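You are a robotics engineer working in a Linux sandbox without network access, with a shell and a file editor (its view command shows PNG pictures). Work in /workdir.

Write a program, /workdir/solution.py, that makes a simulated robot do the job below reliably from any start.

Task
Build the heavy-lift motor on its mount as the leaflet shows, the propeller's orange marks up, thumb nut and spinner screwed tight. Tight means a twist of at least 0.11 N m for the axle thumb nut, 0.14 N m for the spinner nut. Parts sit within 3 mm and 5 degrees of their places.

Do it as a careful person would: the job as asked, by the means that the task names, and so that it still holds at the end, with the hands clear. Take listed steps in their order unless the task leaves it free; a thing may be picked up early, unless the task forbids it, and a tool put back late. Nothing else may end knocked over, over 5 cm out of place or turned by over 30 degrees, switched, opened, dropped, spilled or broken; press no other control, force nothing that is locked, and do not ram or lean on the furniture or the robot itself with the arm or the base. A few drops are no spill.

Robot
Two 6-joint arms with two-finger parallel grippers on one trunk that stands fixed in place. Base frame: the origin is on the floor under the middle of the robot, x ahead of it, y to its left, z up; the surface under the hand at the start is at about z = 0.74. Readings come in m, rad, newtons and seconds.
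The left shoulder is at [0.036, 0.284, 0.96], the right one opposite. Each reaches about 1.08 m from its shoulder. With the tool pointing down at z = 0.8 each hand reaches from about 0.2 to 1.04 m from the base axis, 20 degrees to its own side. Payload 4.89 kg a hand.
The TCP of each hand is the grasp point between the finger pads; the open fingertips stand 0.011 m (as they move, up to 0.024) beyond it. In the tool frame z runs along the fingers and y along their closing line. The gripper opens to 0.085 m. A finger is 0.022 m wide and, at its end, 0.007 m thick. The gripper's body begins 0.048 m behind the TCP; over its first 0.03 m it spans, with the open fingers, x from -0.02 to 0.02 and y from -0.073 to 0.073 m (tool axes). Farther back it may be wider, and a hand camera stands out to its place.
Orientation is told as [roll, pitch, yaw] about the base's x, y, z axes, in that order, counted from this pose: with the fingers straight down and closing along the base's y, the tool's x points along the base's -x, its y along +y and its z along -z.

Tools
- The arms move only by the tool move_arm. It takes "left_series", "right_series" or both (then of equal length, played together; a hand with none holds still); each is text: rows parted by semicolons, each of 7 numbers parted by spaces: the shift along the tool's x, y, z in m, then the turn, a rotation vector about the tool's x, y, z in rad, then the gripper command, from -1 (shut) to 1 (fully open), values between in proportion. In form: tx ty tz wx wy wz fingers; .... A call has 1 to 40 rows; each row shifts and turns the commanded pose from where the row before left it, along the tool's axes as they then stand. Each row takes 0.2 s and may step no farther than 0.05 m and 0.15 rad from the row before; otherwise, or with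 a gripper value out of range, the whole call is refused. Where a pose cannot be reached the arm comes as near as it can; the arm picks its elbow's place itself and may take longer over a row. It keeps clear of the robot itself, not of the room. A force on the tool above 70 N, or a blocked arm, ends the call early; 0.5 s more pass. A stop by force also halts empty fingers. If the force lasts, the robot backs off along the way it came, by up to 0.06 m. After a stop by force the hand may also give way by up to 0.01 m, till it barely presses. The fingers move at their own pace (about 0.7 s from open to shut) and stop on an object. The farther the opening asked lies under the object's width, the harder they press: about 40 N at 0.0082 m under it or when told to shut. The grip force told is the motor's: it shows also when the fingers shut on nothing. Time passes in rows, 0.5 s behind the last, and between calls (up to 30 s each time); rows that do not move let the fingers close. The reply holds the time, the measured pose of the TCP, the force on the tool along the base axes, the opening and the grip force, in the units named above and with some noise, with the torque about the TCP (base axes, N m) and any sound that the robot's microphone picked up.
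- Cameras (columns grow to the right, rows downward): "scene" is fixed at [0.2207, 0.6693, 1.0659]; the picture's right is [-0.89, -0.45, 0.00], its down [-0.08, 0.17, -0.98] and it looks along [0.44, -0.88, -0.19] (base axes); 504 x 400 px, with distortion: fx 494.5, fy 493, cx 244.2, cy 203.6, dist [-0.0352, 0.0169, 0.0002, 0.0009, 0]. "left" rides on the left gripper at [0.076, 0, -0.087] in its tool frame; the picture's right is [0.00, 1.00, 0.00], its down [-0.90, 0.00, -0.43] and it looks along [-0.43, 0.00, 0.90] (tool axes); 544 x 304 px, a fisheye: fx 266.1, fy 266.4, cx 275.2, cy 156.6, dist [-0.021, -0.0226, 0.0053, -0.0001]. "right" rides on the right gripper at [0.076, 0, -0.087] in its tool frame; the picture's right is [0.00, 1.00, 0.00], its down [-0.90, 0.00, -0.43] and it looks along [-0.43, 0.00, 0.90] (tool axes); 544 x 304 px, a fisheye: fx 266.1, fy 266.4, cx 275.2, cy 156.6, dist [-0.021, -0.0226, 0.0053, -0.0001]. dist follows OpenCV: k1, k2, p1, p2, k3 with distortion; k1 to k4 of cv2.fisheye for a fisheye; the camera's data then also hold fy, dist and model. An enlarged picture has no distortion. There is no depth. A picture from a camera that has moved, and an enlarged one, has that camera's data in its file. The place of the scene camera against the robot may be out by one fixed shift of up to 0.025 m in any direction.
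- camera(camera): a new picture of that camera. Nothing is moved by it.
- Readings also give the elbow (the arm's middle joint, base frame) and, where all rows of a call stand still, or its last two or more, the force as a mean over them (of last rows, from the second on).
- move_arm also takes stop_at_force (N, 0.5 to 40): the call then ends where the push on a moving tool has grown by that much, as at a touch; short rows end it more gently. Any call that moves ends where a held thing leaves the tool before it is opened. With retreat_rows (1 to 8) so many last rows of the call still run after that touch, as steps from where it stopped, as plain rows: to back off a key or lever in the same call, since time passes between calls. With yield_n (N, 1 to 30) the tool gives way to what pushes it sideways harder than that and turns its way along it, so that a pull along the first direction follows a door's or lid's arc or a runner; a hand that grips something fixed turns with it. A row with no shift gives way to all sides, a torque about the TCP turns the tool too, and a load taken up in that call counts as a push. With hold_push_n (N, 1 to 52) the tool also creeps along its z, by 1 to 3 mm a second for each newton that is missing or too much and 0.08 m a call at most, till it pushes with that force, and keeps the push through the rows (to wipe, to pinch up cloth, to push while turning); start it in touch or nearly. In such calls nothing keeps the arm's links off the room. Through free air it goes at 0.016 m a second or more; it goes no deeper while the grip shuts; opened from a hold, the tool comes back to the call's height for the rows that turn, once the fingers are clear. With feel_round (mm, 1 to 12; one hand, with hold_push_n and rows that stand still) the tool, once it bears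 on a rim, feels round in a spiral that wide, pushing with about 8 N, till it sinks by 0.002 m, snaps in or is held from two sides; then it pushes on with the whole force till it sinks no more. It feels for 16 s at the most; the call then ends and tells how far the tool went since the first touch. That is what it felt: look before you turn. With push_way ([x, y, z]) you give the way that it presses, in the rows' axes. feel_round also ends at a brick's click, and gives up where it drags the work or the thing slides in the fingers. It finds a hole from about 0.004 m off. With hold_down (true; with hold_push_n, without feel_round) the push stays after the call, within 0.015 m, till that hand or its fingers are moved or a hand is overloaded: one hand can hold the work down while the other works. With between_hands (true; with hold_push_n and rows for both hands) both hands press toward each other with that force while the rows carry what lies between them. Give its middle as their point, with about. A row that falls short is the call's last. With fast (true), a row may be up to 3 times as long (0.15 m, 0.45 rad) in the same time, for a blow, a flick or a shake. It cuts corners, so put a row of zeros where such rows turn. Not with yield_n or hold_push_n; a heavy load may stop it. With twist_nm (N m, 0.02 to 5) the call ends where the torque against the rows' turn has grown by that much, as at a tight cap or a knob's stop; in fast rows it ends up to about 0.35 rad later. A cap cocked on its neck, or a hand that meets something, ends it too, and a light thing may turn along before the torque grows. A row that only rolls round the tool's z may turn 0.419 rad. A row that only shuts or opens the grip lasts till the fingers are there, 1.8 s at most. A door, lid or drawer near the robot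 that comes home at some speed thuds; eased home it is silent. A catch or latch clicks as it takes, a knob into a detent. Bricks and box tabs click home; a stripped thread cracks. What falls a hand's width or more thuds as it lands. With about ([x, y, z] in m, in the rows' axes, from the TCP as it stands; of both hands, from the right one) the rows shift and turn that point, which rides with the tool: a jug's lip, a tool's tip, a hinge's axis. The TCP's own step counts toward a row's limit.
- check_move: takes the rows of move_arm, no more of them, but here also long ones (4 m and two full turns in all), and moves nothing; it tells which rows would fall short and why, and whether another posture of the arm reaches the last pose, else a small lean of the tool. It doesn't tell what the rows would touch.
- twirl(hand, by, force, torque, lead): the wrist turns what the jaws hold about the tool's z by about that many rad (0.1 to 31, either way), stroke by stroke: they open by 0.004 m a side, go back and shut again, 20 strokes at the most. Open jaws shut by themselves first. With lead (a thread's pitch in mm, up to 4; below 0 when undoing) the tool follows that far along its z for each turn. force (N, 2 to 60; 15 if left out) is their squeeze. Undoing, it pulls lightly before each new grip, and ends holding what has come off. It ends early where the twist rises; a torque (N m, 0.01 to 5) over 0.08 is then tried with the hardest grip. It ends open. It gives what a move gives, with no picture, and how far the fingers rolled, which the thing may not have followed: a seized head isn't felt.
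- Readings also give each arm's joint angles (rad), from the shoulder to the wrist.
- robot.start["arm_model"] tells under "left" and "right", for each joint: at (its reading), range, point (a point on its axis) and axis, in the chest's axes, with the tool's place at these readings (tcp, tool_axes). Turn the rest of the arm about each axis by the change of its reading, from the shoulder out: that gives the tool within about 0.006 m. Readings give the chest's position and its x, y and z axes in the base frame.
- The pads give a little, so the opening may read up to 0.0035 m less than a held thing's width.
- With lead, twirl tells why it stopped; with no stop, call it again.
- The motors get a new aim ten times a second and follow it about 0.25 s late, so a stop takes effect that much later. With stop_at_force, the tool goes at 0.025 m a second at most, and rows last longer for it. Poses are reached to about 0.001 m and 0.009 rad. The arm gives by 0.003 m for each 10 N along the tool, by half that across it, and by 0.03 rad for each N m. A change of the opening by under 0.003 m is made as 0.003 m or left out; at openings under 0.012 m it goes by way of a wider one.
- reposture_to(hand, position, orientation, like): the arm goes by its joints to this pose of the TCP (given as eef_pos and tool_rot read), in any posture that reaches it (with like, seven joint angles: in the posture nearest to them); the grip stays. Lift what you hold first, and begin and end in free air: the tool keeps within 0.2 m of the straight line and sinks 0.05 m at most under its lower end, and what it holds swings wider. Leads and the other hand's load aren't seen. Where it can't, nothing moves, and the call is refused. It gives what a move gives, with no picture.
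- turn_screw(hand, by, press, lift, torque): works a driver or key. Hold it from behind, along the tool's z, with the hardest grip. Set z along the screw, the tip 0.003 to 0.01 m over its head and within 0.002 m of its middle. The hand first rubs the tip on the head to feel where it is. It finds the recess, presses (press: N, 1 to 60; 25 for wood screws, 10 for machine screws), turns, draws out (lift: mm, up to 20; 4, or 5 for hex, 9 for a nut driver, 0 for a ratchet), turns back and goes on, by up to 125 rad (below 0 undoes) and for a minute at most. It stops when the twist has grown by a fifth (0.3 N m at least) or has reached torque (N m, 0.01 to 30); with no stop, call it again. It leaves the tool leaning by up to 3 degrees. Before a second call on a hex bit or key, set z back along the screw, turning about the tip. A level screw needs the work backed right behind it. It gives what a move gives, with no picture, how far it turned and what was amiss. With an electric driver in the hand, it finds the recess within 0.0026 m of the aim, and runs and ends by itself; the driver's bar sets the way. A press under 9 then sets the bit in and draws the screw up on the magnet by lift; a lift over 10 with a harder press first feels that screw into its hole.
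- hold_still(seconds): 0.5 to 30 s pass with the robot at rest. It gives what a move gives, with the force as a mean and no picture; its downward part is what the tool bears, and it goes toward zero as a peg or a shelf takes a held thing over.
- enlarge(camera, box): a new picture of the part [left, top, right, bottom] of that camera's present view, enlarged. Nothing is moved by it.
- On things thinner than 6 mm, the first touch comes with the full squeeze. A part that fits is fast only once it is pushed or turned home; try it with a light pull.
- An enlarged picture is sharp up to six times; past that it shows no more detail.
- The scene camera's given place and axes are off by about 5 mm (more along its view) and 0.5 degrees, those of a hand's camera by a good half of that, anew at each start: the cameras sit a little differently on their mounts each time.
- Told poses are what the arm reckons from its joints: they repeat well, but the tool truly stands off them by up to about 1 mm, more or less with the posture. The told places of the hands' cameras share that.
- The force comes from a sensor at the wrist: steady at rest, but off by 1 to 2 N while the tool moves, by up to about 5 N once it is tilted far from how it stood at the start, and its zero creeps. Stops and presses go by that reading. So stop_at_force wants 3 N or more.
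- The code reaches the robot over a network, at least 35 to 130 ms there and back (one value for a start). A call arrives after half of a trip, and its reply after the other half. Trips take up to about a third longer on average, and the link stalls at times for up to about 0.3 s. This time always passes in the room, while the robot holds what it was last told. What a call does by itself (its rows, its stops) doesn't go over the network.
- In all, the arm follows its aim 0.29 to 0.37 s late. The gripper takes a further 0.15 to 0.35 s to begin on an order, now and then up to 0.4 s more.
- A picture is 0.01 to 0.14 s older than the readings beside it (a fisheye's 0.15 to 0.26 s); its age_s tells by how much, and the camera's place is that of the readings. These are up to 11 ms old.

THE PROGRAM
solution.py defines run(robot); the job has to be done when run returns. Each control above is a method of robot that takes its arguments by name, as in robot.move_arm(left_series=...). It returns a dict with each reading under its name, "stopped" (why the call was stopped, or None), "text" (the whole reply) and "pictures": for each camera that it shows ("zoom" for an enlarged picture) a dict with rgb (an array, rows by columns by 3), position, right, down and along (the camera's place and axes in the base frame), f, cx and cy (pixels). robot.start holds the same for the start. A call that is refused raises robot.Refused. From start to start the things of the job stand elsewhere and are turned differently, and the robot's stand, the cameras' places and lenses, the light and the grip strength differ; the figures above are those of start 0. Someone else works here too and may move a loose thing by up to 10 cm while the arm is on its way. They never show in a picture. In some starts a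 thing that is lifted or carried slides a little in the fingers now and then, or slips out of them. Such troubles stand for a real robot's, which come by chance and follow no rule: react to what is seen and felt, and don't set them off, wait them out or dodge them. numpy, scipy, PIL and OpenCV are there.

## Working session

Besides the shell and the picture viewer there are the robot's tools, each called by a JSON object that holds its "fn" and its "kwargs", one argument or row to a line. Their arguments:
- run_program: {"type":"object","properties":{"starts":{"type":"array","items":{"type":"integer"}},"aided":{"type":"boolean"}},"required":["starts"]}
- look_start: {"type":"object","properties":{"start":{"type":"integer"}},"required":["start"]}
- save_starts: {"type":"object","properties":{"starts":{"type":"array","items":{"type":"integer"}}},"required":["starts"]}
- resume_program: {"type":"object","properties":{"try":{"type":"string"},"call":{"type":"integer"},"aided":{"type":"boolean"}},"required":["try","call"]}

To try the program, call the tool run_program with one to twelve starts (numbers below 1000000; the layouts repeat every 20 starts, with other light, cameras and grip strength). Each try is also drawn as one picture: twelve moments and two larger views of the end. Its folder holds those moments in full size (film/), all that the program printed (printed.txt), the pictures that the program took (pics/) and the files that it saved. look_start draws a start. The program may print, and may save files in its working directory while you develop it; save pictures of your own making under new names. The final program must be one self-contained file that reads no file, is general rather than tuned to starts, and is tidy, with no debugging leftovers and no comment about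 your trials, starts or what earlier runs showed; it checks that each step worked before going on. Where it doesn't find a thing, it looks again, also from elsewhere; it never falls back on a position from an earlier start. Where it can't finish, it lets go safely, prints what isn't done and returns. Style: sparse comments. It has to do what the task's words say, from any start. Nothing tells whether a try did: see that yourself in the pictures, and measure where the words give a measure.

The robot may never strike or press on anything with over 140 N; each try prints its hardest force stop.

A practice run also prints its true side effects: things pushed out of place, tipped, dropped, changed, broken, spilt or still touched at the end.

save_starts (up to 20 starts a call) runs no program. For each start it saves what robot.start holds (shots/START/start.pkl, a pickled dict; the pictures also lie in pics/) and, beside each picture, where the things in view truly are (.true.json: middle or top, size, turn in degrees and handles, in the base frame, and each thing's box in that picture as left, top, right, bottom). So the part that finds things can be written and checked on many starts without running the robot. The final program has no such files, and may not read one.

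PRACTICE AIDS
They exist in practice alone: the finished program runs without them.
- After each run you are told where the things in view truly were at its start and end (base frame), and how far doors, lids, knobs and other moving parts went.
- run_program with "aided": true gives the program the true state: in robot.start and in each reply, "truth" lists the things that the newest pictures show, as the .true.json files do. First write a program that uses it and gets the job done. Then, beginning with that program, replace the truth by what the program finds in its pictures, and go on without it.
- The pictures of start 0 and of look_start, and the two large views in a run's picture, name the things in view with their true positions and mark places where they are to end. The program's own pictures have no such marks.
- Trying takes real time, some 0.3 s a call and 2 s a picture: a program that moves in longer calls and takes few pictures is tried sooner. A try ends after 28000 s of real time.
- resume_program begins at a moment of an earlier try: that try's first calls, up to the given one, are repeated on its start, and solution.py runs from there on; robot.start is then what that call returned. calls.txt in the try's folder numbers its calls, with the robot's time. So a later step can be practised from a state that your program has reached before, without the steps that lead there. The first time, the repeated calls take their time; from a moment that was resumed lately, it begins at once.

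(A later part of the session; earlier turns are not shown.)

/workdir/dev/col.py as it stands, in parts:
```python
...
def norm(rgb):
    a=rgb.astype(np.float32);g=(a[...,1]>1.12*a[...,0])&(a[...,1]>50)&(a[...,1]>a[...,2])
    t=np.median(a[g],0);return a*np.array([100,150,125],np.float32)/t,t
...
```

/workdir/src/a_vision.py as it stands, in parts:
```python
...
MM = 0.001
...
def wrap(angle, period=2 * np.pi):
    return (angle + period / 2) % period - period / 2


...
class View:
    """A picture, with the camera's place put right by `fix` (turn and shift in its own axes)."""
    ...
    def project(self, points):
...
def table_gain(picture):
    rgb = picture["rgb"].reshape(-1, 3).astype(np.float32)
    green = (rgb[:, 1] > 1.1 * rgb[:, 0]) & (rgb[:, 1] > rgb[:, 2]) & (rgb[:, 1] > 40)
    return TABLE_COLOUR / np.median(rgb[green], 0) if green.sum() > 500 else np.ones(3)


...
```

View /workdir/dev/v.png

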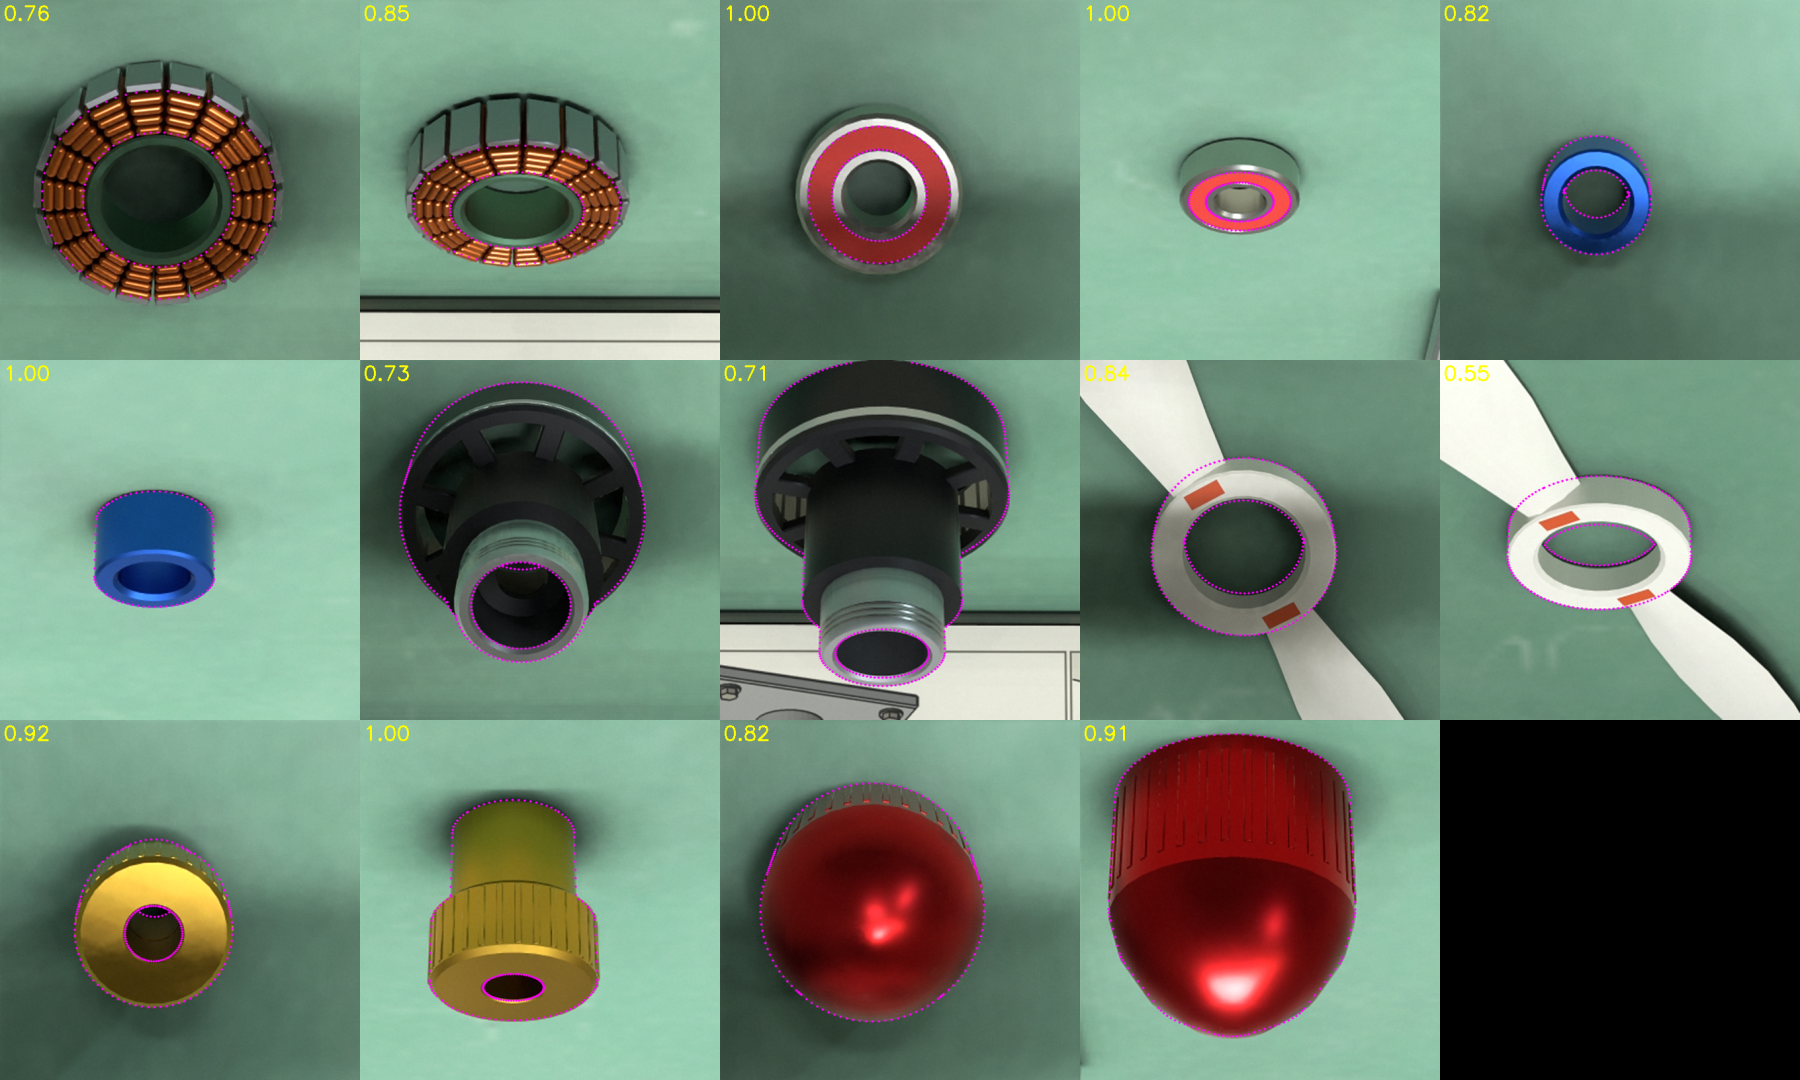

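```bash
cd /workdir; cat > src/b_hand.py <<'E'


# ---------------------------------------------------------------- hands

FULL_GAP = 0.085
SHUT = 0.0


class Trouble(Exception):
    """A step went wrong."""


def tool_axes(angles):
    return Rotation.from_euler("xyz", angles).as_matrix() @ np.diag([-1.0, 1.0, -1.0])


def tool_angles(axes):
    return Rotation.from_matrix(axes @ np.diag([-1.0, 1.0, -1.0])).as_euler("xyz")


def fingertip(gap):
    """How far the fingertips stand beyond the TCP at this opening."""
    return np.interp(gap / MM, [17, 23, 30, 38.5, 47, 57, 68, 85], [24, 23.9, 23.2, 22.5, 21.3, 19.5, 16.7, 10.6]) * MM


class Hand:
    def __init__(self, robot, side):
        self.robot, self.side, self.sign = robot, side, 1 if side == "left" else -1
        self.fix, self.gain, self.lens, self.axle = np.zeros(6), np.ones(3), None, None
        self.read(robot.start)
        self.take_aim()
        self.asked_gap = self.gap

    def read(self, reply):
        self.position, self.angles, self.force, self.torque, joints = (
            np.array(reply[f"{self.side}_{key}"], float)
            for key in ("eef_pos", "tool_rot", "force", "torque", "joint angles"))
        self.force = np.array(reply.get(f"{self.side}_mean force", self.force), float)
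        self.gap, self.stopped = reply[f"{self.side}_finger_gap"], reply["stopped"]
        wrist = self.sign * (joints[6] - joints[0])
        self.angles[2] = wrist + wrap(self.angles[2] - wrist)
        self.axes = tool_axes(self.angles)

    def take_aim(self):
        self.aim, self.aim_angles = self.position.copy(), self.angles.copy()

    def send(self, rows, **options):
        """Plays rows of shift and turn; tells whether they ran to their end."""
        grip = np.clip(2 * self.asked_gap / FULL_GAP - 1, -1, 1)
        for i in range(0, len(rows), 40):
            text = "; ".join(" ".join(f"{v:.6f}" for v in (*row, grip)) for row in rows[i:i + 40])
            self.read(self.robot.move_arm(**{f"{self.side}_series": text}, **options))
            if self.stopped:
                self.take_aim()
                return False
        return True

    def move(self, *points, angles=None, gap=None, step=0.035, rest=1, **options):
        """Goes straight from point to point, turning to `angles` on the last leg."""
        if gap is not None:
            self.asked_gap = gap
        rows = []
        for i, point in enumerate(points or [self.aim]):
            last = i >= len(points) - 1 and angles is not None
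            shift = np.asarray(point, float) - self.aim
            turn = np.asarray(angles, float) - self.aim_angles if last else np.zeros(3)
            count = int(np.ceil(max(np.linalg.norm(shift) / step, abs(turn).sum() / 0.14) - 1e-6))
            axes = [tool_axes(self.aim_angles + turn * k / max(count, 1)) for k in range(count + 1)]
            rows += [[*(shift / count) @ a, *Rotation.from_matrix(a.T @ b).as_rotvec()] for a, b in zip(axes, axes[1:])]
            self.aim, self.aim_angles = self.aim + shift, self.aim_angles + turn
        return self.send(rows + [[0] * 6] * rest, **options)

    def go(self, *points, **options):
        if not self.move(*points, **options):
            raise Trouble(f"the {self.side} hand was stopped: {self.stopped}")
        if np.linalg.norm(self.position - self.aim) > 0.01:
            self.take_aim()
            raise Trouble(f"the {self.side} hand fell short")

    def settle(self, point, angles=None, within=0.5 * MM, **options):
        """Goes to a point and takes out what the arm is left off by."""
        self.go(point, angles=angles, **options)
        for _ in range(3):
            off, off_angles = self.aim - self.position, self.aim_angles - self.angles
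            if np.linalg.norm(off) < within and abs(off_angles).max() < 0.008:
                break
            aim, aim_angles = self.aim, self.aim_angles
            self.go(aim + 0.7 * off, angles=aim_angles + 0.7 * off_angles)
            self.aim, self.aim_angles = aim, aim_angles

    def set_gap(self, gap):
        self.go(gap=gap, rest=3)

    def rise(self, height):
        if self.aim[2] < height - MM:
            self.go(np.r_[self.aim[:2], height], step=0.02, rest=0)

    def look(self):
        picture = self.robot.camera(camera=self.side)["pictures"][self.side]
        self.lens, self.gain = (picture, self.position, self.axes), table_gain(picture)
        return View(picture, self.fix, self.gain)

    def zoom(self, point, radius):
        """An enlarged picture of what lies within `radius` of a point."""
        picture, position, axes = self.lens
        turn = self.axes @ axes.T
        moved = {key: turn @ picture[key] for key in ("right", "down", "along")}
        view = View({**picture, **moved, "position": self.position + turn @ (picture["position"] - position)}, self.fix)
        u, v = view.project(point)[0]
        half = max(picture["f"] * radius / np.linalg.norm(point - view.eye), 40)
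        rows, columns = picture["rgb"].shape[:2]
        u, v = np.clip(u, 20, columns - 20), np.clip(v, 20, rows - 20)
        box = [int(max(u - half, 0)), int(max(v - half, 0)), int(min(u + half, columns)), int(min(v + half, rows))]
        return View(self.robot.enlarge(camera=self.side, box=box)["pictures"]["zoom"], self.fix, self.gain)
E
cat > build.sh <<'E'
#!/bin/bash
cd /workdir
cat src/a_vision.py src/b_hand.py src/c_job.py > solution.py
for f in "$@"; do cat src/z_$f.py >> solution.py; done
python3 -m py_compile solution.py
E
chmod +x build.sh; touch src/c_job.py
cat > src/z_survey.py <<'E'

import pickle
def run(robot):
    L,R=Hand(robot,'left'),Hand(robot,'right');out=[]
    for x in (0.40,0.64):
        for h,y in((L,0.19),(R,-0.27)) :
            h.rise(1.06)
        for h,y in((L,0.19),(R,-0.27)):
            h.go([x,y,1.06],angles=[0,0,0],gap=0,rest=2)
            v=h.look();out.append((h.side,v.picture,h.position,h.axes))
            print(h.side,np.round((v.eye-h.position)@h.axes*1000,2),h.position,h.angles)
    pickle.dump(out,open('survey.pkl','wb'))
    print(robot.hold_still(seconds=0.5)['text'])
    if abs(robot.start['pictures']['scene']['position'][0]-0.1616)<1e-3:
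        p=robot.start['pictures']['scene'];a=p['along'];yaw=np.arctan2(a[1],a[0]);c=p['position']+a*0.5;c[2]=1.0;out=[]
        for y,g in((yaw,0.038),(yaw,0.06),(yaw,0.0),(yaw+np.pi/2,0.038)):
            L.go(c,angles=[0,0,y],gap=g,rest=4);u,v=View(p,np.zeros(6)).project(c+[0,0,0.08])[0]
            out.append((robot.enlarge(camera='scene',box=[int(u-125),int(max(v-125,0)),int(u+125),int(v+125)])['pictures']['zoom'],L.position,L.axes,L.gap))
        pickle.dump(out,open('hand.pkl','wb'))
E
./build.sh survey
```

```text
(no output)
```

{"fn": "run_program", "kwargs": {
  "starts": [0,1,2,3,4,5,6,7,8,9],
  "aided": true
}}

```text
start 0: the program ran to its end; ended at 13 s after 10 calls; force stops 0; side effects: none; picture: runs/011_start0/film.png
truly, at the start (base frame, m): wound stator middle [0.537, -0.125, 0.747], turned 132.0 degrees; ball bearing middle [0.766, 0.215, 0.744], turned 156.0 degrees; bearing spacer middle [0.701, -0.004, 0.745], turned -33.0 degrees; ball bearing middle [0.508, 0.081, 0.744], turned -27.0 degrees; rotor bell middle [0.599, 0.126, 0.769], turned 80.0 degrees; two-blade propeller middle [0.57, -0.358, 0.744], turned 98.0 degrees; axle thumb nut middle [0.67, 0.171, 0.753], turned -62.0 degrees; spinner nut middle [0.69, -0.17, 0.758], turned 135.0 degrees
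truly, at the end (base frame, m): wound stator middle [0.537, -0.125, 0.747], turned 132.0 degrees; ball bearing middle [0.766, 0.215, 0.744], turned 156.0 degrees; bearing spacer middle [0.701, -0.004, 0.745], turned -33.0 degrees; ball bearing middle [0.508, 0.081, 0.744], turned -27.0 degrees; rotor bell middle [0.599, 0.126, 0.769], turned 80.0 degrees; two-blade propeller middle [0.57, -0.358, 0.744], turned 98.0 degrees; axle thumb nut middle [0.67, 0.171, 0.753], turned -62.0 degrees; spinner nut middle [0.69, -0.17, 0.758], turned 135.0 degrees; leaflet middle [0.926, -0.006, 0.873], turned -90.0 degrees
left [ 7.651e+01  5.000e-02 -8.748e+01] [0.4001 0.19   1.0596] [ 0.    -0.001  0.002]
right [ 7.687e+01  7.000e-02 -8.675e+01] [ 0.4002 -0.2699  1.0596] [0.002 0.002 0.   ]
left [ 76.7    0.15 -87.5 ] [0.6401 0.1899 1.0597] [0.    0.    0.002]
right [ 76.77   0.17 -87.05] [ 0.6403 -0.2701  1.0594] [0.002 0.002 0.   ]
time: 12.5
left_eef_pos: [0.6398, 0.1901, 1.0598]
left_tool_rot: [0.0, 0.0, 0.002]
left_force: [0.2, -0.6, -0.2]
left_mean force: [-0.26, -0.09, -0.13]
left_torque: [0.08, 0.04, 0.03]
left_finger_gap: 0.0
left_grip_force: 21.9
left_joint angles: [0.161, 0.293, 0.0, 1.445, 1.738, 1.571, 0.162]
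left_elbow: [0.18, 0.393, 1.3672]
right_eef_pos: [0.6402, -0.2701, 1.0596]
right_tool_rot: [0.002, 0.002, 0.0]
right_force: [0.1, 0.0, 0.0]
right_mean force: [-0.11, 0.22, 0.04]
right_torque: [-0.01, 0.01, 0.01]
right_finger_gap: 0.0
right_grip_force: 32.2
right_joint angles: [0.026, 0.236, 0.0, 1.518, 1.752, 1.569, 0.026]
right_elbow: [0.1589, -0.4099, 1.3731]
chest position: [-0.0001, 0.0001, 0.9601]
chest axes: [[1.0, 0.0, 0.0], [0.0, 1.0, 0.0], [0.0, 0.0, 1.0]]

start 1: the program ran to its end; ended at 12 s after 10 calls; force stops 0; side effects: none; picture: runs/011_start1/film.png
truly, at the start (base frame, m): wound stator middle [0.759, -0.188, 0.747], turned -93.0 degrees; ball bearing middle [0.704, 0.187, 0.744], turned -12.0 degrees; bearing spacer middle [0.571, 0.07, 0.745], turned -161.0 degrees; ball bearing middle [0.532, -0.24, 0.744], turned 170.0 degrees; rotor bell middle [0.748, 0.016, 0.769], turned 73.0 degrees; two-blade propeller middle [0.816, -0.363, 0.744], turned -150.0 degrees; axle thumb nut middle [0.544, 0.194, 0.753], turned 165.0 degrees; spinner nut middle [0.569, -0.037, 0.758], turned -47.0 degrees; leaflet middle [0.913, -0.035, 0.873], turned -90.0 degrees
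truly, at the end (base frame, m): wound stator middle [0.759, -0.188, 0.747], turned -93.0 degrees; ball bearing middle [0.704, 0.187, 0.744], turned -12.0 degrees; bearing spacer middle [0.571, 0.07, 0.745], turned -161.0 degrees; ball bearing middle [0.532, -0.24, 0.744], turned 170.0 degrees; rotor bell middle [0.748, 0.016, 0.769], turned 73.0 degrees; two-blade propeller middle [0.816, -0.363, 0.744], turned -150.0 degrees; axle thumb nut middle [0.544, 0.194, 0.753], turned 165.0 degrees; spinner nut middle [0.569, -0.037, 0.758], turned -47.0 degrees; leaflet middle [0.913, -0.035, 0.873], turned -90.0 degrees
left [ 7.602e+01  8.000e-02 -8.745e+01] [0.4    0.1898 1.0597] [-0.002 -0.002  0.002]
right [ 75.97   0.24 -87.05] [ 0.4    -0.2702  1.0598] [-0.003  0.002  0.   ]
left [ 76.2    0.28 -87.  ] [0.6402 0.1894 1.0598] [-0.002  0.     0.002]
right [ 75.8    0.23 -86.8 ] [ 0.6401 -0.2707  1.0595] [-0.002  0.     0.   ]
time: 12.0
left_eef_pos: [0.6403, 0.1896, 1.0597]
left_tool_rot: [-0.002, -0.002, 0.002]
left_force: [0.1, -0.4, 0.8]
left_mean force: [-0.09, -0.48, 0.7]
left_torque: [0.06, 0.01, 0.02]
left_finger_gap: 0.0
left_grip_force: 16.1
left_joint angles: [0.161, 0.293, 0.0, 1.445, 1.74, 1.569, 0.162]
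left_elbow: [0.1801, 0.3929, 1.367]
right_eef_pos: [0.64, -0.2707, 1.0596]
right_tool_rot: [-0.002, 0.0, 0.0]
right_force: [-0.7, 1.0, -0.4]
right_mean force: [-0.68, 0.76, -0.13]
right_torque: [-0.14, -0.1, 0.0]
right_finger_gap: 0.0
right_grip_force: 16.5
right_joint angles: [0.026, 0.234, 0.0, 1.522, 1.756, 1.573, 0.026]
right_elbow: [0.1581, -0.4101, 1.3727]
chest position: [0.0, -0.0, 0.9601]
chest axes: [[1.0, 0.0, 0.0], [0.0, 1.0, 0.0], [0.0, 0.0, 1.0]]

start 2: the program ran to its end; ended at 13 s after 10 calls; force stops 0; side effects: none; picture: runs/011_start2/film.png
truly, at the start (base frame, m): wound stator middle [0.54, -0.173, 0.747], turned -164.0 degrees; ball bearing middle [0.711, 0.096, 0.744], turned 154.0 degrees; bearing spacer middle [0.413, 0.176, 0.745], turned 128.0 degrees; ball bearing middle [0.541, 0.048, 0.744], turned 72.0 degrees; rotor bell middle [0.687, 0.012, 0.769], turned 54.0 degrees; two-blade propeller middle [0.635, -0.367, 0.744], turned 165.0 degrees; axle thumb nut middle [0.419, -0.031, 0.753], turned 112.0 degrees; spinner nut middle [0.768, -0.21, 0.758], turned 176.0 degrees; leaflet middle [0.925, -0.132, 0.873], turned -90.0 degrees
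truly, at the end (base frame, m): wound stator middle [0.54, -0.173, 0.747], turned -164.0 degrees; ball bearing middle [0.711, 0.096, 0.744], turned 154.0 degrees; bearing spacer middle [0.413, 0.176, 0.745], turned 128.0 degrees; ball bearing middle [0.541, 0.048, 0.744], turned 72.0 degrees; rotor bell middle [0.687, 0.012, 0.769], turned 54.0 degrees; two-blade propeller middle [0.635, -0.367, 0.744], turned 165.0 degrees; axle thumb nut middle [0.419, -0.031, 0.753], turned 112.0 degrees; spinner nut middle [0.768, -0.21, 0.758], turned 176.0 degrees; leaflet middle [0.925, -0.132, 0.873], turned -90.0 degrees
left [ 76.64   0.23 -87.23] [0.3996 0.1904 1.0595] [-0.002 -0.003  0.   ]
right [ 76.55   0.   -86.89] [ 0.3992 -0.2699  1.0598] [0.    0.004 0.   ]
left [ 76.43   0.73 -87.35] [0.6399 0.1901 1.06  ] [-0.002 -0.002  0.   ]
right [ 77.05   0.2  -86.99] [ 0.6398 -0.2699  1.0599] [0.00000000e+00 4.00000000e-03 2.22044605e-16]
time: 13.1
left_eef_pos: [0.6398, 0.1902, 1.0599]
left_tool_rot: [-0.002, -0.002, 0.0]
left_force: [-0.3, 0.0, -0.2]
left_mean force: [-0.09, 0.23, -0.13]
left_torque: [-0.01, -0.06, 0.0]
left_finger_gap: 0.0
left_grip_force: 17.0
left_joint angles: [0.161, 0.291, 0.0, 1.447, 1.742, 1.569, 0.161]
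left_elbow: [0.1791, 0.3941, 1.3669]
right_eef_pos: [0.6398, -0.27, 1.06]
right_tool_rot: [0.0, 0.004, 0.0]
right_force: [-0.6, -0.6, 0.4]
right_mean force: [-0.64, -0.54, 0.28]
right_torque: [0.07, -0.08, 0.01]
right_finger_gap: 0.0
right_grip_force: 16.5
right_joint angles: [0.028, 0.234, 0.0, 1.518, 1.751, 1.571, 0.028]
right_elbow: [0.159, -0.4099, 1.373]
chest position: [0.0002, -0.0001, 0.9601]
chest axes: [[1.0, 0.0, 0.0], [0.0, 1.0, 0.0], [0.0, 0.0, 1.0]]

start 3: the program ran to its end; ended at 13 s after 10 calls; force stops 0; side effects: none; picture: runs/011_start3/film.png
truly, at the start (base frame, m): wound stator middle [0.71, 0.285, 0.747], turned -11.0 degrees; ball bearing middle [0.66, 0.192, 0.744], turned 42.0 degrees; bearing spacer middle [0.743, 0.164, 0.745], turned -65.0 degrees; ball bearing middle [0.535, 0.092, 0.744], turned 161.0 degrees; rotor bell middle [0.785, -0.279, 0.769], turned 132.0 degrees; two-blade propeller middle [0.685, -0.334, 0.744], turned -87.0 degrees; axle thumb nut middle [0.66, 0.093, 0.753], turned 22.0 degrees; spinner nut middle [0.615, -0.057, 0.758], turned 1.0 degrees; leaflet middle [0.935, 0.024, 0.873], turned -101.0 degrees
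truly, at the end (base frame, m): wound stator middle [0.71, 0.285, 0.747], turned -11.0 degrees; ball bearing middle [0.66, 0.192, 0.744], turned 42.0 degrees; bearing spacer middle [0.743, 0.164, 0.745], turned -65.0 degrees; ball bearing middle [0.535, 0.092, 0.744], turned 161.0 degrees; rotor bell middle [0.785, -0.279, 0.769], turned 132.0 degrees; two-blade propeller middle [0.685, -0.334, 0.744], turned -87.0 degrees; axle thumb nut middle [0.66, 0.093, 0.753], turned 22.0 degrees; spinner nut middle [0.615, -0.057, 0.758], turned 1.0 degrees; leaflet middle [0.935, 0.024, 0.873], turned -101.0 degrees
left [ 76.6    0.44 -87.4 ] [0.3998 0.1903 1.0598] [-0.003  0.     0.   ]
right [ 76.74   0.37 -87.12] [ 0.3996 -0.2697  1.0604] [2.00000000e-03 5.00000000e-03 2.22044605e-16]
left [ 77.07   0.54 -87.05] [0.6399 0.1908 1.0595] [-0.003  0.002  0.   ]
right [ 76.73   0.25 -87.16] [ 0.6398 -0.2705  1.0597] [-0.004 -0.002  0.   ]
time: 12.8
left_eef_pos: [0.6397, 0.1903, 1.0597]
left_tool_rot: [-0.003, 0.002, 0.0]
left_force: [0.1, -0.4, 0.2]
left_mean force: [0.04, -0.19, 0.16]
left_torque: [0.07, 0.01, 0.01]
left_finger_gap: 0.0
left_grip_force: 25.0
left_joint angles: [0.159, 0.293, 0.0, 1.445, 1.737, 1.567, 0.161]
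left_elbow: [0.18, 0.3939, 1.3671]
right_eef_pos: [0.6396, -0.2706, 1.0598]
right_tool_rot: [-0.004, -0.002, 0.0]
right_force: [0.3, 0.2, -0.2]
right_mean force: [0.18, 0.04, -0.17]
right_torque: [-0.04, 0.05, 0.0]
right_finger_gap: 0.0
right_grip_force: 25.3
right_joint angles: [0.028, 0.232, 0.0, 1.522, 1.758, 1.574, 0.028]
right_elbow: [0.1582, -0.4099, 1.3741]
chest position: [0.0001, 0.0002, 0.9599]
chest axes: [[1.0, 0.0, 0.0], [0.0, 1.0, 0.0], [0.0, 0.0, 1.0]]

start 4: the program ran to its end; ended at 23 s after 18 calls; force stops 0; side effects: none; picture: runs/011_start4/film.png
truly, at the start (base frame, m): wound stator middle [0.676, 0.135, 0.747], turned 155.0 degrees; ball bearing middle [0.604, 0.164, 0.744], turned -51.0 degrees; bearing spacer middle [0.755, -0.019, 0.745], turned 59.0 degrees; ball bearing middle [0.572, 0.109, 0.744], turned 144.0 degrees; rotor bell middle [0.628, -0.096, 0.769], turned 46.0 degrees; two-blade propeller middle [0.818, -0.026, 0.744], turned -90.0 degrees; axle thumb nut middle [0.603, 0.035, 0.753], turned 20.0 degrees; spinner nut middle [0.752, -0.084, 0.758], turned -104.0 degrees
truly, at the end (base frame, m): wound stator middle [0.676, 0.135, 0.747], turned 155.0 degrees; ball bearing middle [0.604, 0.164, 0.744], turned -51.0 degrees; bearing spacer middle [0.755, -0.019, 0.745], turned 59.0 degrees; ball bearing middle [0.572, 0.109, 0.744], turned 144.0 degrees; rotor bell middle [0.628, -0.096, 0.769], turned 46.0 degrees; two-blade propeller middle [0.818, -0.026, 0.744], turned -90.0 degrees; axle thumb nut middle [0.603, 0.035, 0.753], turned 20.0 degrees; spinner nut middle [0.752, -0.084, 0.758], turned -104.0 degrees
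left [ 75.7   -0.48 -87.4 ] [0.3999 0.1901 1.0597] [-0.002  0.    -0.004]
right [ 7.553e+01 -1.000e-02 -8.705e+01] [ 0.3996 -0.2703  1.0595] [ 0.005 -0.002  0.002]
left [ 76.3   -0.28 -87.4 ] [0.6403 0.1902 1.0596] [-0.002  0.    -0.004]
right [ 75.73  -0.31 -87.25] [ 0.6402 -0.2696  1.0595] [ 0.005 -0.002  0.002]
time: 11.7
left_eef_pos: [0.6403, 0.1903, 1.0596]
left_tool_rot: [-0.002, 0.0, -0.004]
left_force: [-0.3, 0.3, -0.6]
left_mean force: [-0.18, -0.07, -0.43]
left_torque: [-0.05, -0.04, 0.01]
left_finger_gap: 0.0
left_grip_force: 19.8
left_joint angles: [0.161, 0.293, 0.0, 1.445, 1.738, 1.569, 0.157]
left_elbow: [0.18, 0.394, 1.367]
right_eef_pos: [0.6401, -0.2696, 1.0597]
right_tool_rot: [0.005, -0.002, 0.002]
right_force: [-0.6, -0.3, -0.8]
right_mean force: [-0.55, -0.26, -0.59]
right_torque: [0.03, -0.07, -0.01]
right_finger_gap: 0.0
right_grip_force: 20.4
right_joint angles: [0.026, 0.232, 0.0, 1.522, 1.758, 1.566, 0.024]
right_elbow: [0.158, -0.4102, 1.374]
chest position: [-0.0001, -0.0, 0.9599]
chest axes: [[1.0, 0.0, 0.0], [0.0, 1.0, 0.0], [0.0, 0.0, 1.0]]

start 5: the program ran to its end; ended at 12 s after 10 calls; force stops 0; side effects: none; picture: runs/011_start5/film.png
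truly, at the start (base frame, m): wound stator middle [0.516, -0.083, 0.747], turned -122.0 degrees; ball bearing middle [0.611, 0.001, 0.744], turned 38.0 degrees; bearing spacer middle [0.738, 0.109, 0.745], turned -87.0 degrees; ball bearing middle [0.732, -0.219, 0.744], turned -145.0 degrees; rotor bell middle [0.537, -0.216, 0.769], turned 57.0 degrees; two-blade propeller middle [0.673, -0.397, 0.744], turned 122.0 degrees; axle thumb nut middle [0.651, 0.053, 0.753], turned 30.0 degrees; spinner nut middle [0.773, -0.133, 0.758], turned -150.0 degrees
truly, at the end (base frame, m): wound stator middle [0.516, -0.083, 0.747], turned -122.0 degrees; ball bearing middle [0.611, 0.001, 0.744], turned 38.0 degrees; bearing spacer middle [0.738, 0.109, 0.745], turned -87.0 degrees; ball bearing middle [0.732, -0.219, 0.744], turned -145.0 degrees; rotor bell middle [0.537, -0.216, 0.769], turned 57.0 degrees; two-blade propeller middle [0.673, -0.397, 0.744], turned 122.0 degrees; axle thumb nut middle [0.651, 0.053, 0.753], turned 30.0 degrees; spinner nut middle [0.773, -0.133, 0.758], turned -150.0 degrees; leaflet middle [0.925, -0.078, 0.873], turned -92.0 degrees
left [ 75.98  -0.3  -87.45] [0.3998 0.1897 1.0604] [ 0.00000000e+00  2.00000000e-03 -2.22044605e-16]
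right [ 75.64  -0.25 -87.13] [ 0.3994 -0.2698  1.0599] [-4.00000000e-03 -3.00000000e-03 -2.15105711e-16]
left [ 76.25  -0.4  -87.1 ] [0.6402 0.1899 1.0595] [0.    0.004 0.   ]
right [ 75.83  -0.35 -87.05] [ 0.6401 -0.2703  1.0601] [-0.004 -0.002  0.   ]
time: 12.3
left_eef_pos: [0.64, 0.19, 1.0596]
left_tool_rot: [0.0, 0.004, 0.0]
left_force: [-0.5, 0.1, -0.6]
left_mean force: [-0.44, 0.09, -0.47]
left_torque: [-0.02, -0.05, 0.0]
left_finger_gap: 0.0
left_grip_force: 27.7
left_joint angles: [0.161, 0.295, 0.0, 1.442, 1.733, 1.571, 0.161]
left_elbow: [0.1809, 0.3932, 1.3669]
right_eef_pos: [0.64, -0.2703, 1.0602]
right_tool_rot: [-0.004, -0.002, 0.0]
right_force: [-0.5, -0.5, -0.2]
right_mean force: [-0.34, -0.27, -0.15]
right_torque: [0.06, -0.06, -0.01]
right_finger_gap: 0.0
right_grip_force: 26.9
right_joint angles: [0.028, 0.232, 0.0, 1.522, 1.756, 1.574, 0.03]
right_elbow: [0.1579, -0.41, 1.374]
chest position: [-0.0001, 0.0, 0.96]
chest axes: [[1.0, 0.0, 0.0], [0.0, 1.0, 0.0], [0.0, 0.0, 1.0]]

start 6: the program ran to its end; ended at 12 s after 10 calls; force stops 0; side effects: none; picture: runs/011_start6/film.png
truly, at the start (base frame, m): wound stator middle [0.76, 0.292, 0.747], turned -20.0 degrees; ball bearing middle [0.696, 0.215, 0.744], turned -124.0 degrees; bearing spacer middle [0.636, -0.123, 0.745], turned 14.0 degrees; ball bearing middle [0.572, 0.047, 0.744], turned -110.0 degrees; rotor bell middle [0.424, -0.24, 0.769], turned 12.0 degrees; two-blade propeller middle [0.791, -0.271, 0.744], turned 87.0 degrees; axle thumb nut middle [0.73, 0.053, 0.753], turned 88.0 degrees; spinner nut middle [0.693, -0.32, 0.758], turned 9.0 degrees
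truly, at the end (base frame, m): wound stator middle [0.76, 0.292, 0.747], turned -20.0 degrees; ball bearing middle [0.696, 0.215, 0.744], turned -124.0 degrees; bearing spacer middle [0.636, -0.123, 0.745], turned 14.0 degrees; ball bearing middle [0.572, 0.047, 0.744], turned -110.0 degrees; rotor bell middle [0.424, -0.24, 0.769], turned 12.0 degrees; two-blade propeller middle [0.791, -0.271, 0.744], turned 87.0 degrees; axle thumb nut middle [0.73, 0.053, 0.753], turned 88.0 degrees; spinner nut middle [0.693, -0.32, 0.758], turned 9.0 degrees; leaflet middle [0.961, -0.109, 0.873], turned -92.0 degrees
left [ 7.67e+01 -5.00e-02 -8.75e+01] [0.4003 0.1896 1.0601] [0.002 0.    0.001]
right [ 77.03  -0.53 -87.36] [ 0.4    -0.2702  1.06  ] [ 2.00000000e-03 -2.00000000e-03  1.11022302e-16]
left [ 76.6   -0.15 -87.4 ] [0.6405 0.1895 1.0598] [0.002 0.    0.001]
right [ 76.7   -0.53 -86.7 ] [ 0.6397 -0.2706  1.0602] [2.00000000e-03 0.00000000e+00 2.18575158e-16]
time: 12.0
left_eef_pos: [0.6404, 0.1896, 1.0599]
left_tool_rot: [0.002, 0.0, 0.001]
left_force: [-0.1, -0.2, -0.4]
left_mean force: [-0.13, -0.29, -0.35]
left_torque: [0.02, -0.01, -0.01]
left_finger_gap: 0.0
left_grip_force: 20.2
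left_joint angles: [0.162, 0.295, 0.0, 1.442, 1.737, 1.573, 0.164]
left_elbow: [0.1812, 0.393, 1.3669]
right_eef_pos: [0.6396, -0.2707, 1.0604]
right_tool_rot: [0.002, -0.002, 0.0]
right_force: [0.1, 0.2, -0.3]
right_mean force: [-0.13, -0.03, -0.37]
right_torque: [-0.05, 0.01, -0.01]
right_finger_gap: 0.0
right_grip_force: 20.5
right_joint angles: [0.026, 0.232, 0.0, 1.522, 1.756, 1.569, 0.024]
right_elbow: [0.1569, -0.41, 1.3739]
chest position: [0.0001, 0.0, 0.96]
chest axes: [[1.0, 0.0, 0.0], [0.0, 1.0, 0.0], [0.0, 0.0, 1.0]]

start 7: the program ran to its end; ended at 11 s after 9 calls; force stops 0; side effects: none; picture: runs/011_start7/film.png
truly, at the start (base frame, m): wound stator middle [0.606, -0.203, 0.747], turned 43.0 degrees; ball bearing middle [0.61, 0.069, 0.744], turned 108.0 degrees; bearing spacer middle [0.56, -0.127, 0.745], turned 18.0 degrees; ball bearing middle [0.798, -0.06, 0.744], turned 136.0 degrees; rotor bell middle [0.738, -0.235, 0.769], turned 115.0 degrees; two-blade propeller middle [0.535, -0.404, 0.744], turned 131.0 degrees; axle thumb nut middle [0.802, -0.007, 0.753], turned 87.0 degrees; spinner nut middle [0.822, -0.247, 0.758], turned -98.0 degrees
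truly, at the end (base frame, m): wound stator middle [0.606, -0.203, 0.747], turned 43.0 degrees; ball bearing middle [0.61, 0.069, 0.744], turned 108.0 degrees; bearing spacer middle [0.56, -0.127, 0.745], turned 18.0 degrees; ball bearing middle [0.798, -0.06, 0.744], turned 136.0 degrees; rotor bell middle [0.738, -0.235, 0.769], turned 115.0 degrees; two-blade propeller middle [0.535, -0.404, 0.744], turned 131.0 degrees; axle thumb nut middle [0.802, -0.007, 0.753], turned 87.0 degrees; spinner nut middle [0.822, -0.247, 0.758], turned -98.0 degrees; leaflet middle [0.979, -0.08, 0.873], turned -90.0 degrees
left [ 76.54   0.14 -87.03] [0.4002 0.1895 1.0608] [-0.003 -0.003  0.   ]
right [ 76.87   0.4  -87.15] [ 0.4001 -0.27    1.0597] [0.    0.002 0.   ]
left [ 76.93   0.44 -87.16] [0.6408 0.1896 1.06  ] [-0.003 -0.002  0.   ]
right [ 77.15   0.55 -86.79] [ 0.6406 -0.2708  1.0599] [0.    0.004 0.002]
time: 11.4
left_eef_pos: [0.6403, 0.1897, 1.0602]
left_tool_rot: [-0.003, -0.003, 0.0]
left_force: [-0.2, -0.3, -0.4]
left_mean force: [-0.13, -0.23, -0.35]
left_torque: [0.05, -0.03, 0.01]
left_finger_gap: 0.0
left_grip_force: 26.5
left_joint angles: [0.161, 0.291, 0.0, 1.445, 1.74, 1.569, 0.161]
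left_elbow: [0.18, 0.3939, 1.367]
right_eef_pos: [0.6405, -0.2708, 1.0599]
right_tool_rot: [0.0, 0.004, 0.002]
right_force: [0.0, 0.3, -0.6]
right_mean force: [0.0, 0.16, -0.36]
right_torque: [-0.03, -0.01, 0.0]
right_finger_gap: 0.0
right_grip_force: 34.9
right_joint angles: [0.026, 0.236, 0.0, 1.517, 1.751, 1.571, 0.026]
right_elbow: [0.159, -0.4101, 1.3731]
chest position: [0.0, 0.0, 0.9599]
chest axes: [[1.0, 0.0, 0.0], [0.0, 1.0, 0.0], [0.0, 0.0, 1.0]]

start 8: the program ran to its end; ended at 10 s after 9 calls; force stops 0; side effects: none; picture: runs/011_start8/film.png
truly, at the start (base frame, m): wound stator middle [0.742, -0.167, 0.747], turned 34.0 degrees; ball bearing middle [0.643, 0.218, 0.744], turned -18.0 degrees; bearing spacer middle [0.851, 0.186, 0.745], turned -5.0 degrees; ball bearing middle [0.833, -0.086, 0.744], turned -92.0 degrees; rotor bell middle [0.62, -0.108, 0.769], turned 170.0 degrees; two-blade propeller middle [0.739, -0.401, 0.744], turned 179.0 degrees; axle thumb nut middle [0.879, 0.104, 0.753], turned -169.0 degrees; spinner nut middle [0.63, -0.198, 0.758], turned 71.0 degrees
truly, at the end (base frame, m): wound stator middle [0.742, -0.167, 0.747], turned 34.0 degrees; ball bearing middle [0.643, 0.218, 0.744], turned -18.0 degrees; bearing spacer middle [0.851, 0.186, 0.745], turned -5.0 degrees; ball bearing middle [0.833, -0.086, 0.744], turned -92.0 degrees; rotor bell middle [0.62, -0.108, 0.769], turned 170.0 degrees; two-blade propeller middle [0.739, -0.401, 0.744], turned 179.0 degrees; axle thumb nut middle [0.879, 0.104, 0.753], turned -169.0 degrees; spinner nut middle [0.63, -0.198, 0.758], turned 71.0 degrees
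left [ 75.83   0.4  -87.15] [0.4003 0.1903 1.0599] [ 0.00000000e+00 -2.00000000e-03 -2.22044605e-16]
right [ 75.84   0.65 -87.13] [ 0.4001 -0.2704  1.0596] [ 0.004 -0.003  0.   ]
left [ 76.03   0.5  -87.15] [0.6404 0.1902 1.0603] [ 0.    -0.002  0.   ]
right [ 76.41   0.55 -86.67] [ 0.6403 -0.2706  1.0596] [ 4.00000000e-03 -1.00000000e-03 -2.18575158e-16]
time: 10.4
left_eef_pos: [0.6402, 0.1902, 1.0603]
left_tool_rot: [0.0, -0.002, 0.0]
left_force: [0.0, 0.5, 0.1]
left_mean force: [-0.14, 0.52, 0.03]
left_torque: [-0.1, -0.02, 0.0]
left_finger_gap: 0.0
left_grip_force: 25.0
left_joint angles: [0.161, 0.291, 0.0, 1.445, 1.738, 1.571, 0.161]
left_elbow: [0.1801, 0.3941, 1.3668]
right_eef_pos: [0.6402, -0.2706, 1.0598]
right_tool_rot: [0.004, -0.003, 0.0]
right_force: [-0.2, 0.0, 0.2]
right_mean force: [-0.15, -0.08, 0.52]
right_torque: [-0.01, -0.02, 0.02]
right_finger_gap: 0.0
right_grip_force: 27.8
right_joint angles: [0.026, 0.232, 0.0, 1.524, 1.759, 1.567, 0.026]
right_elbow: [0.157, -0.411, 1.374]
chest position: [-0.0, 0.0001, 0.9601]
chest axes: [[1.0, 0.0, 0.0], [0.0, 1.0, 0.0], [0.0, 0.0, 1.0]]

start 9: the program ran to its end; ended at 11 s after 9 calls; force stops 0; side effects: none; picture: runs/011_start9/film.png
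truly, at the start (base frame, m): wound stator middle [0.766, 0.005, 0.747], turned 117.0 degrees; ball bearing middle [0.607, 0.038, 0.744], turned -6.0 degrees; bearing spacer middle [0.551, 0.197, 0.745], turned 160.0 degrees; ball bearing middle [0.604, -0.016, 0.744], turned 121.0 degrees; rotor bell middle [0.598, -0.15, 0.769], turned 90.0 degrees; two-blade propeller middle [0.685, -0.351, 0.744], turned -99.0 degrees; axle thumb nut middle [0.708, -0.126, 0.753], turned -80.0 degrees; spinner nut middle [0.804, -0.104, 0.758], turned -62.0 degrees
truly, at the end (base frame, m): wound stator middle [0.766, 0.005, 0.747], turned 117.0 degrees; ball bearing middle [0.607, 0.038, 0.744], turned -6.0 degrees; bearing spacer middle [0.551, 0.197, 0.745], turned 160.0 degrees; ball bearing middle [0.604, -0.016, 0.744], turned 121.0 degrees; rotor bell middle [0.598, -0.15, 0.769], turned 90.0 degrees; two-blade propeller middle [0.685, -0.351, 0.744], turned -99.0 degrees; axle thumb nut middle [0.708, -0.126, 0.753], turned -80.0 degrees; spinner nut middle [0.804, -0.104, 0.758], turned -62.0 degrees
left [ 76.04   0.28 -86.93] [0.4002 0.1896 1.0601] [-0.002 -0.003  0.002]
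right [ 75.7    0.33 -87.1 ] [ 0.3995 -0.27    1.0593] [0.002 0.    0.002]
left [ 76.13   0.   -87.25] [0.6403 0.1899 1.06  ] [ 0.00000000e+00 -2.00000000e-03  1.11022302e-16]
right [ 76.17   0.43 -86.85] [ 0.6403 -0.2697  1.0597] [0.002 0.002 0.002]
time: 11.2
left_eef_pos: [0.6401, 0.1901, 1.0601]
left_tool_rot: [0.0, -0.002, 0.002]
left_force: [0.0, -0.4, -0.7]
left_mean force: [-0.18, -0.09, -0.41]
left_torque: [0.05, 0.0, -0.02]
left_finger_gap: 0.0
left_grip_force: 26.1
left_joint angles: [0.161, 0.291, 0.0, 1.445, 1.74, 1.571, 0.162]
left_elbow: [0.18, 0.394, 1.3667]
right_eef_pos: [0.6402, -0.2697, 1.0599]
right_tool_rot: [0.002, 0.0, 0.002]
right_force: [-0.1, 0.1, -0.4]
right_mean force: [-0.21, 0.01, -0.17]
right_torque: [-0.03, -0.04, -0.01]
right_finger_gap: 0.0
right_grip_force: 28.3
right_joint angles: [0.028, 0.234, 0.0, 1.52, 1.754, 1.569, 0.026]
right_elbow: [0.1589, -0.4101, 1.373]
chest position: [0.0, 0.0001, 0.9601]
chest axes: [[1.0, 0.0, 0.0], [0.0, 1.0, 0.0], [0.0, 0.0, 1.0]]
```

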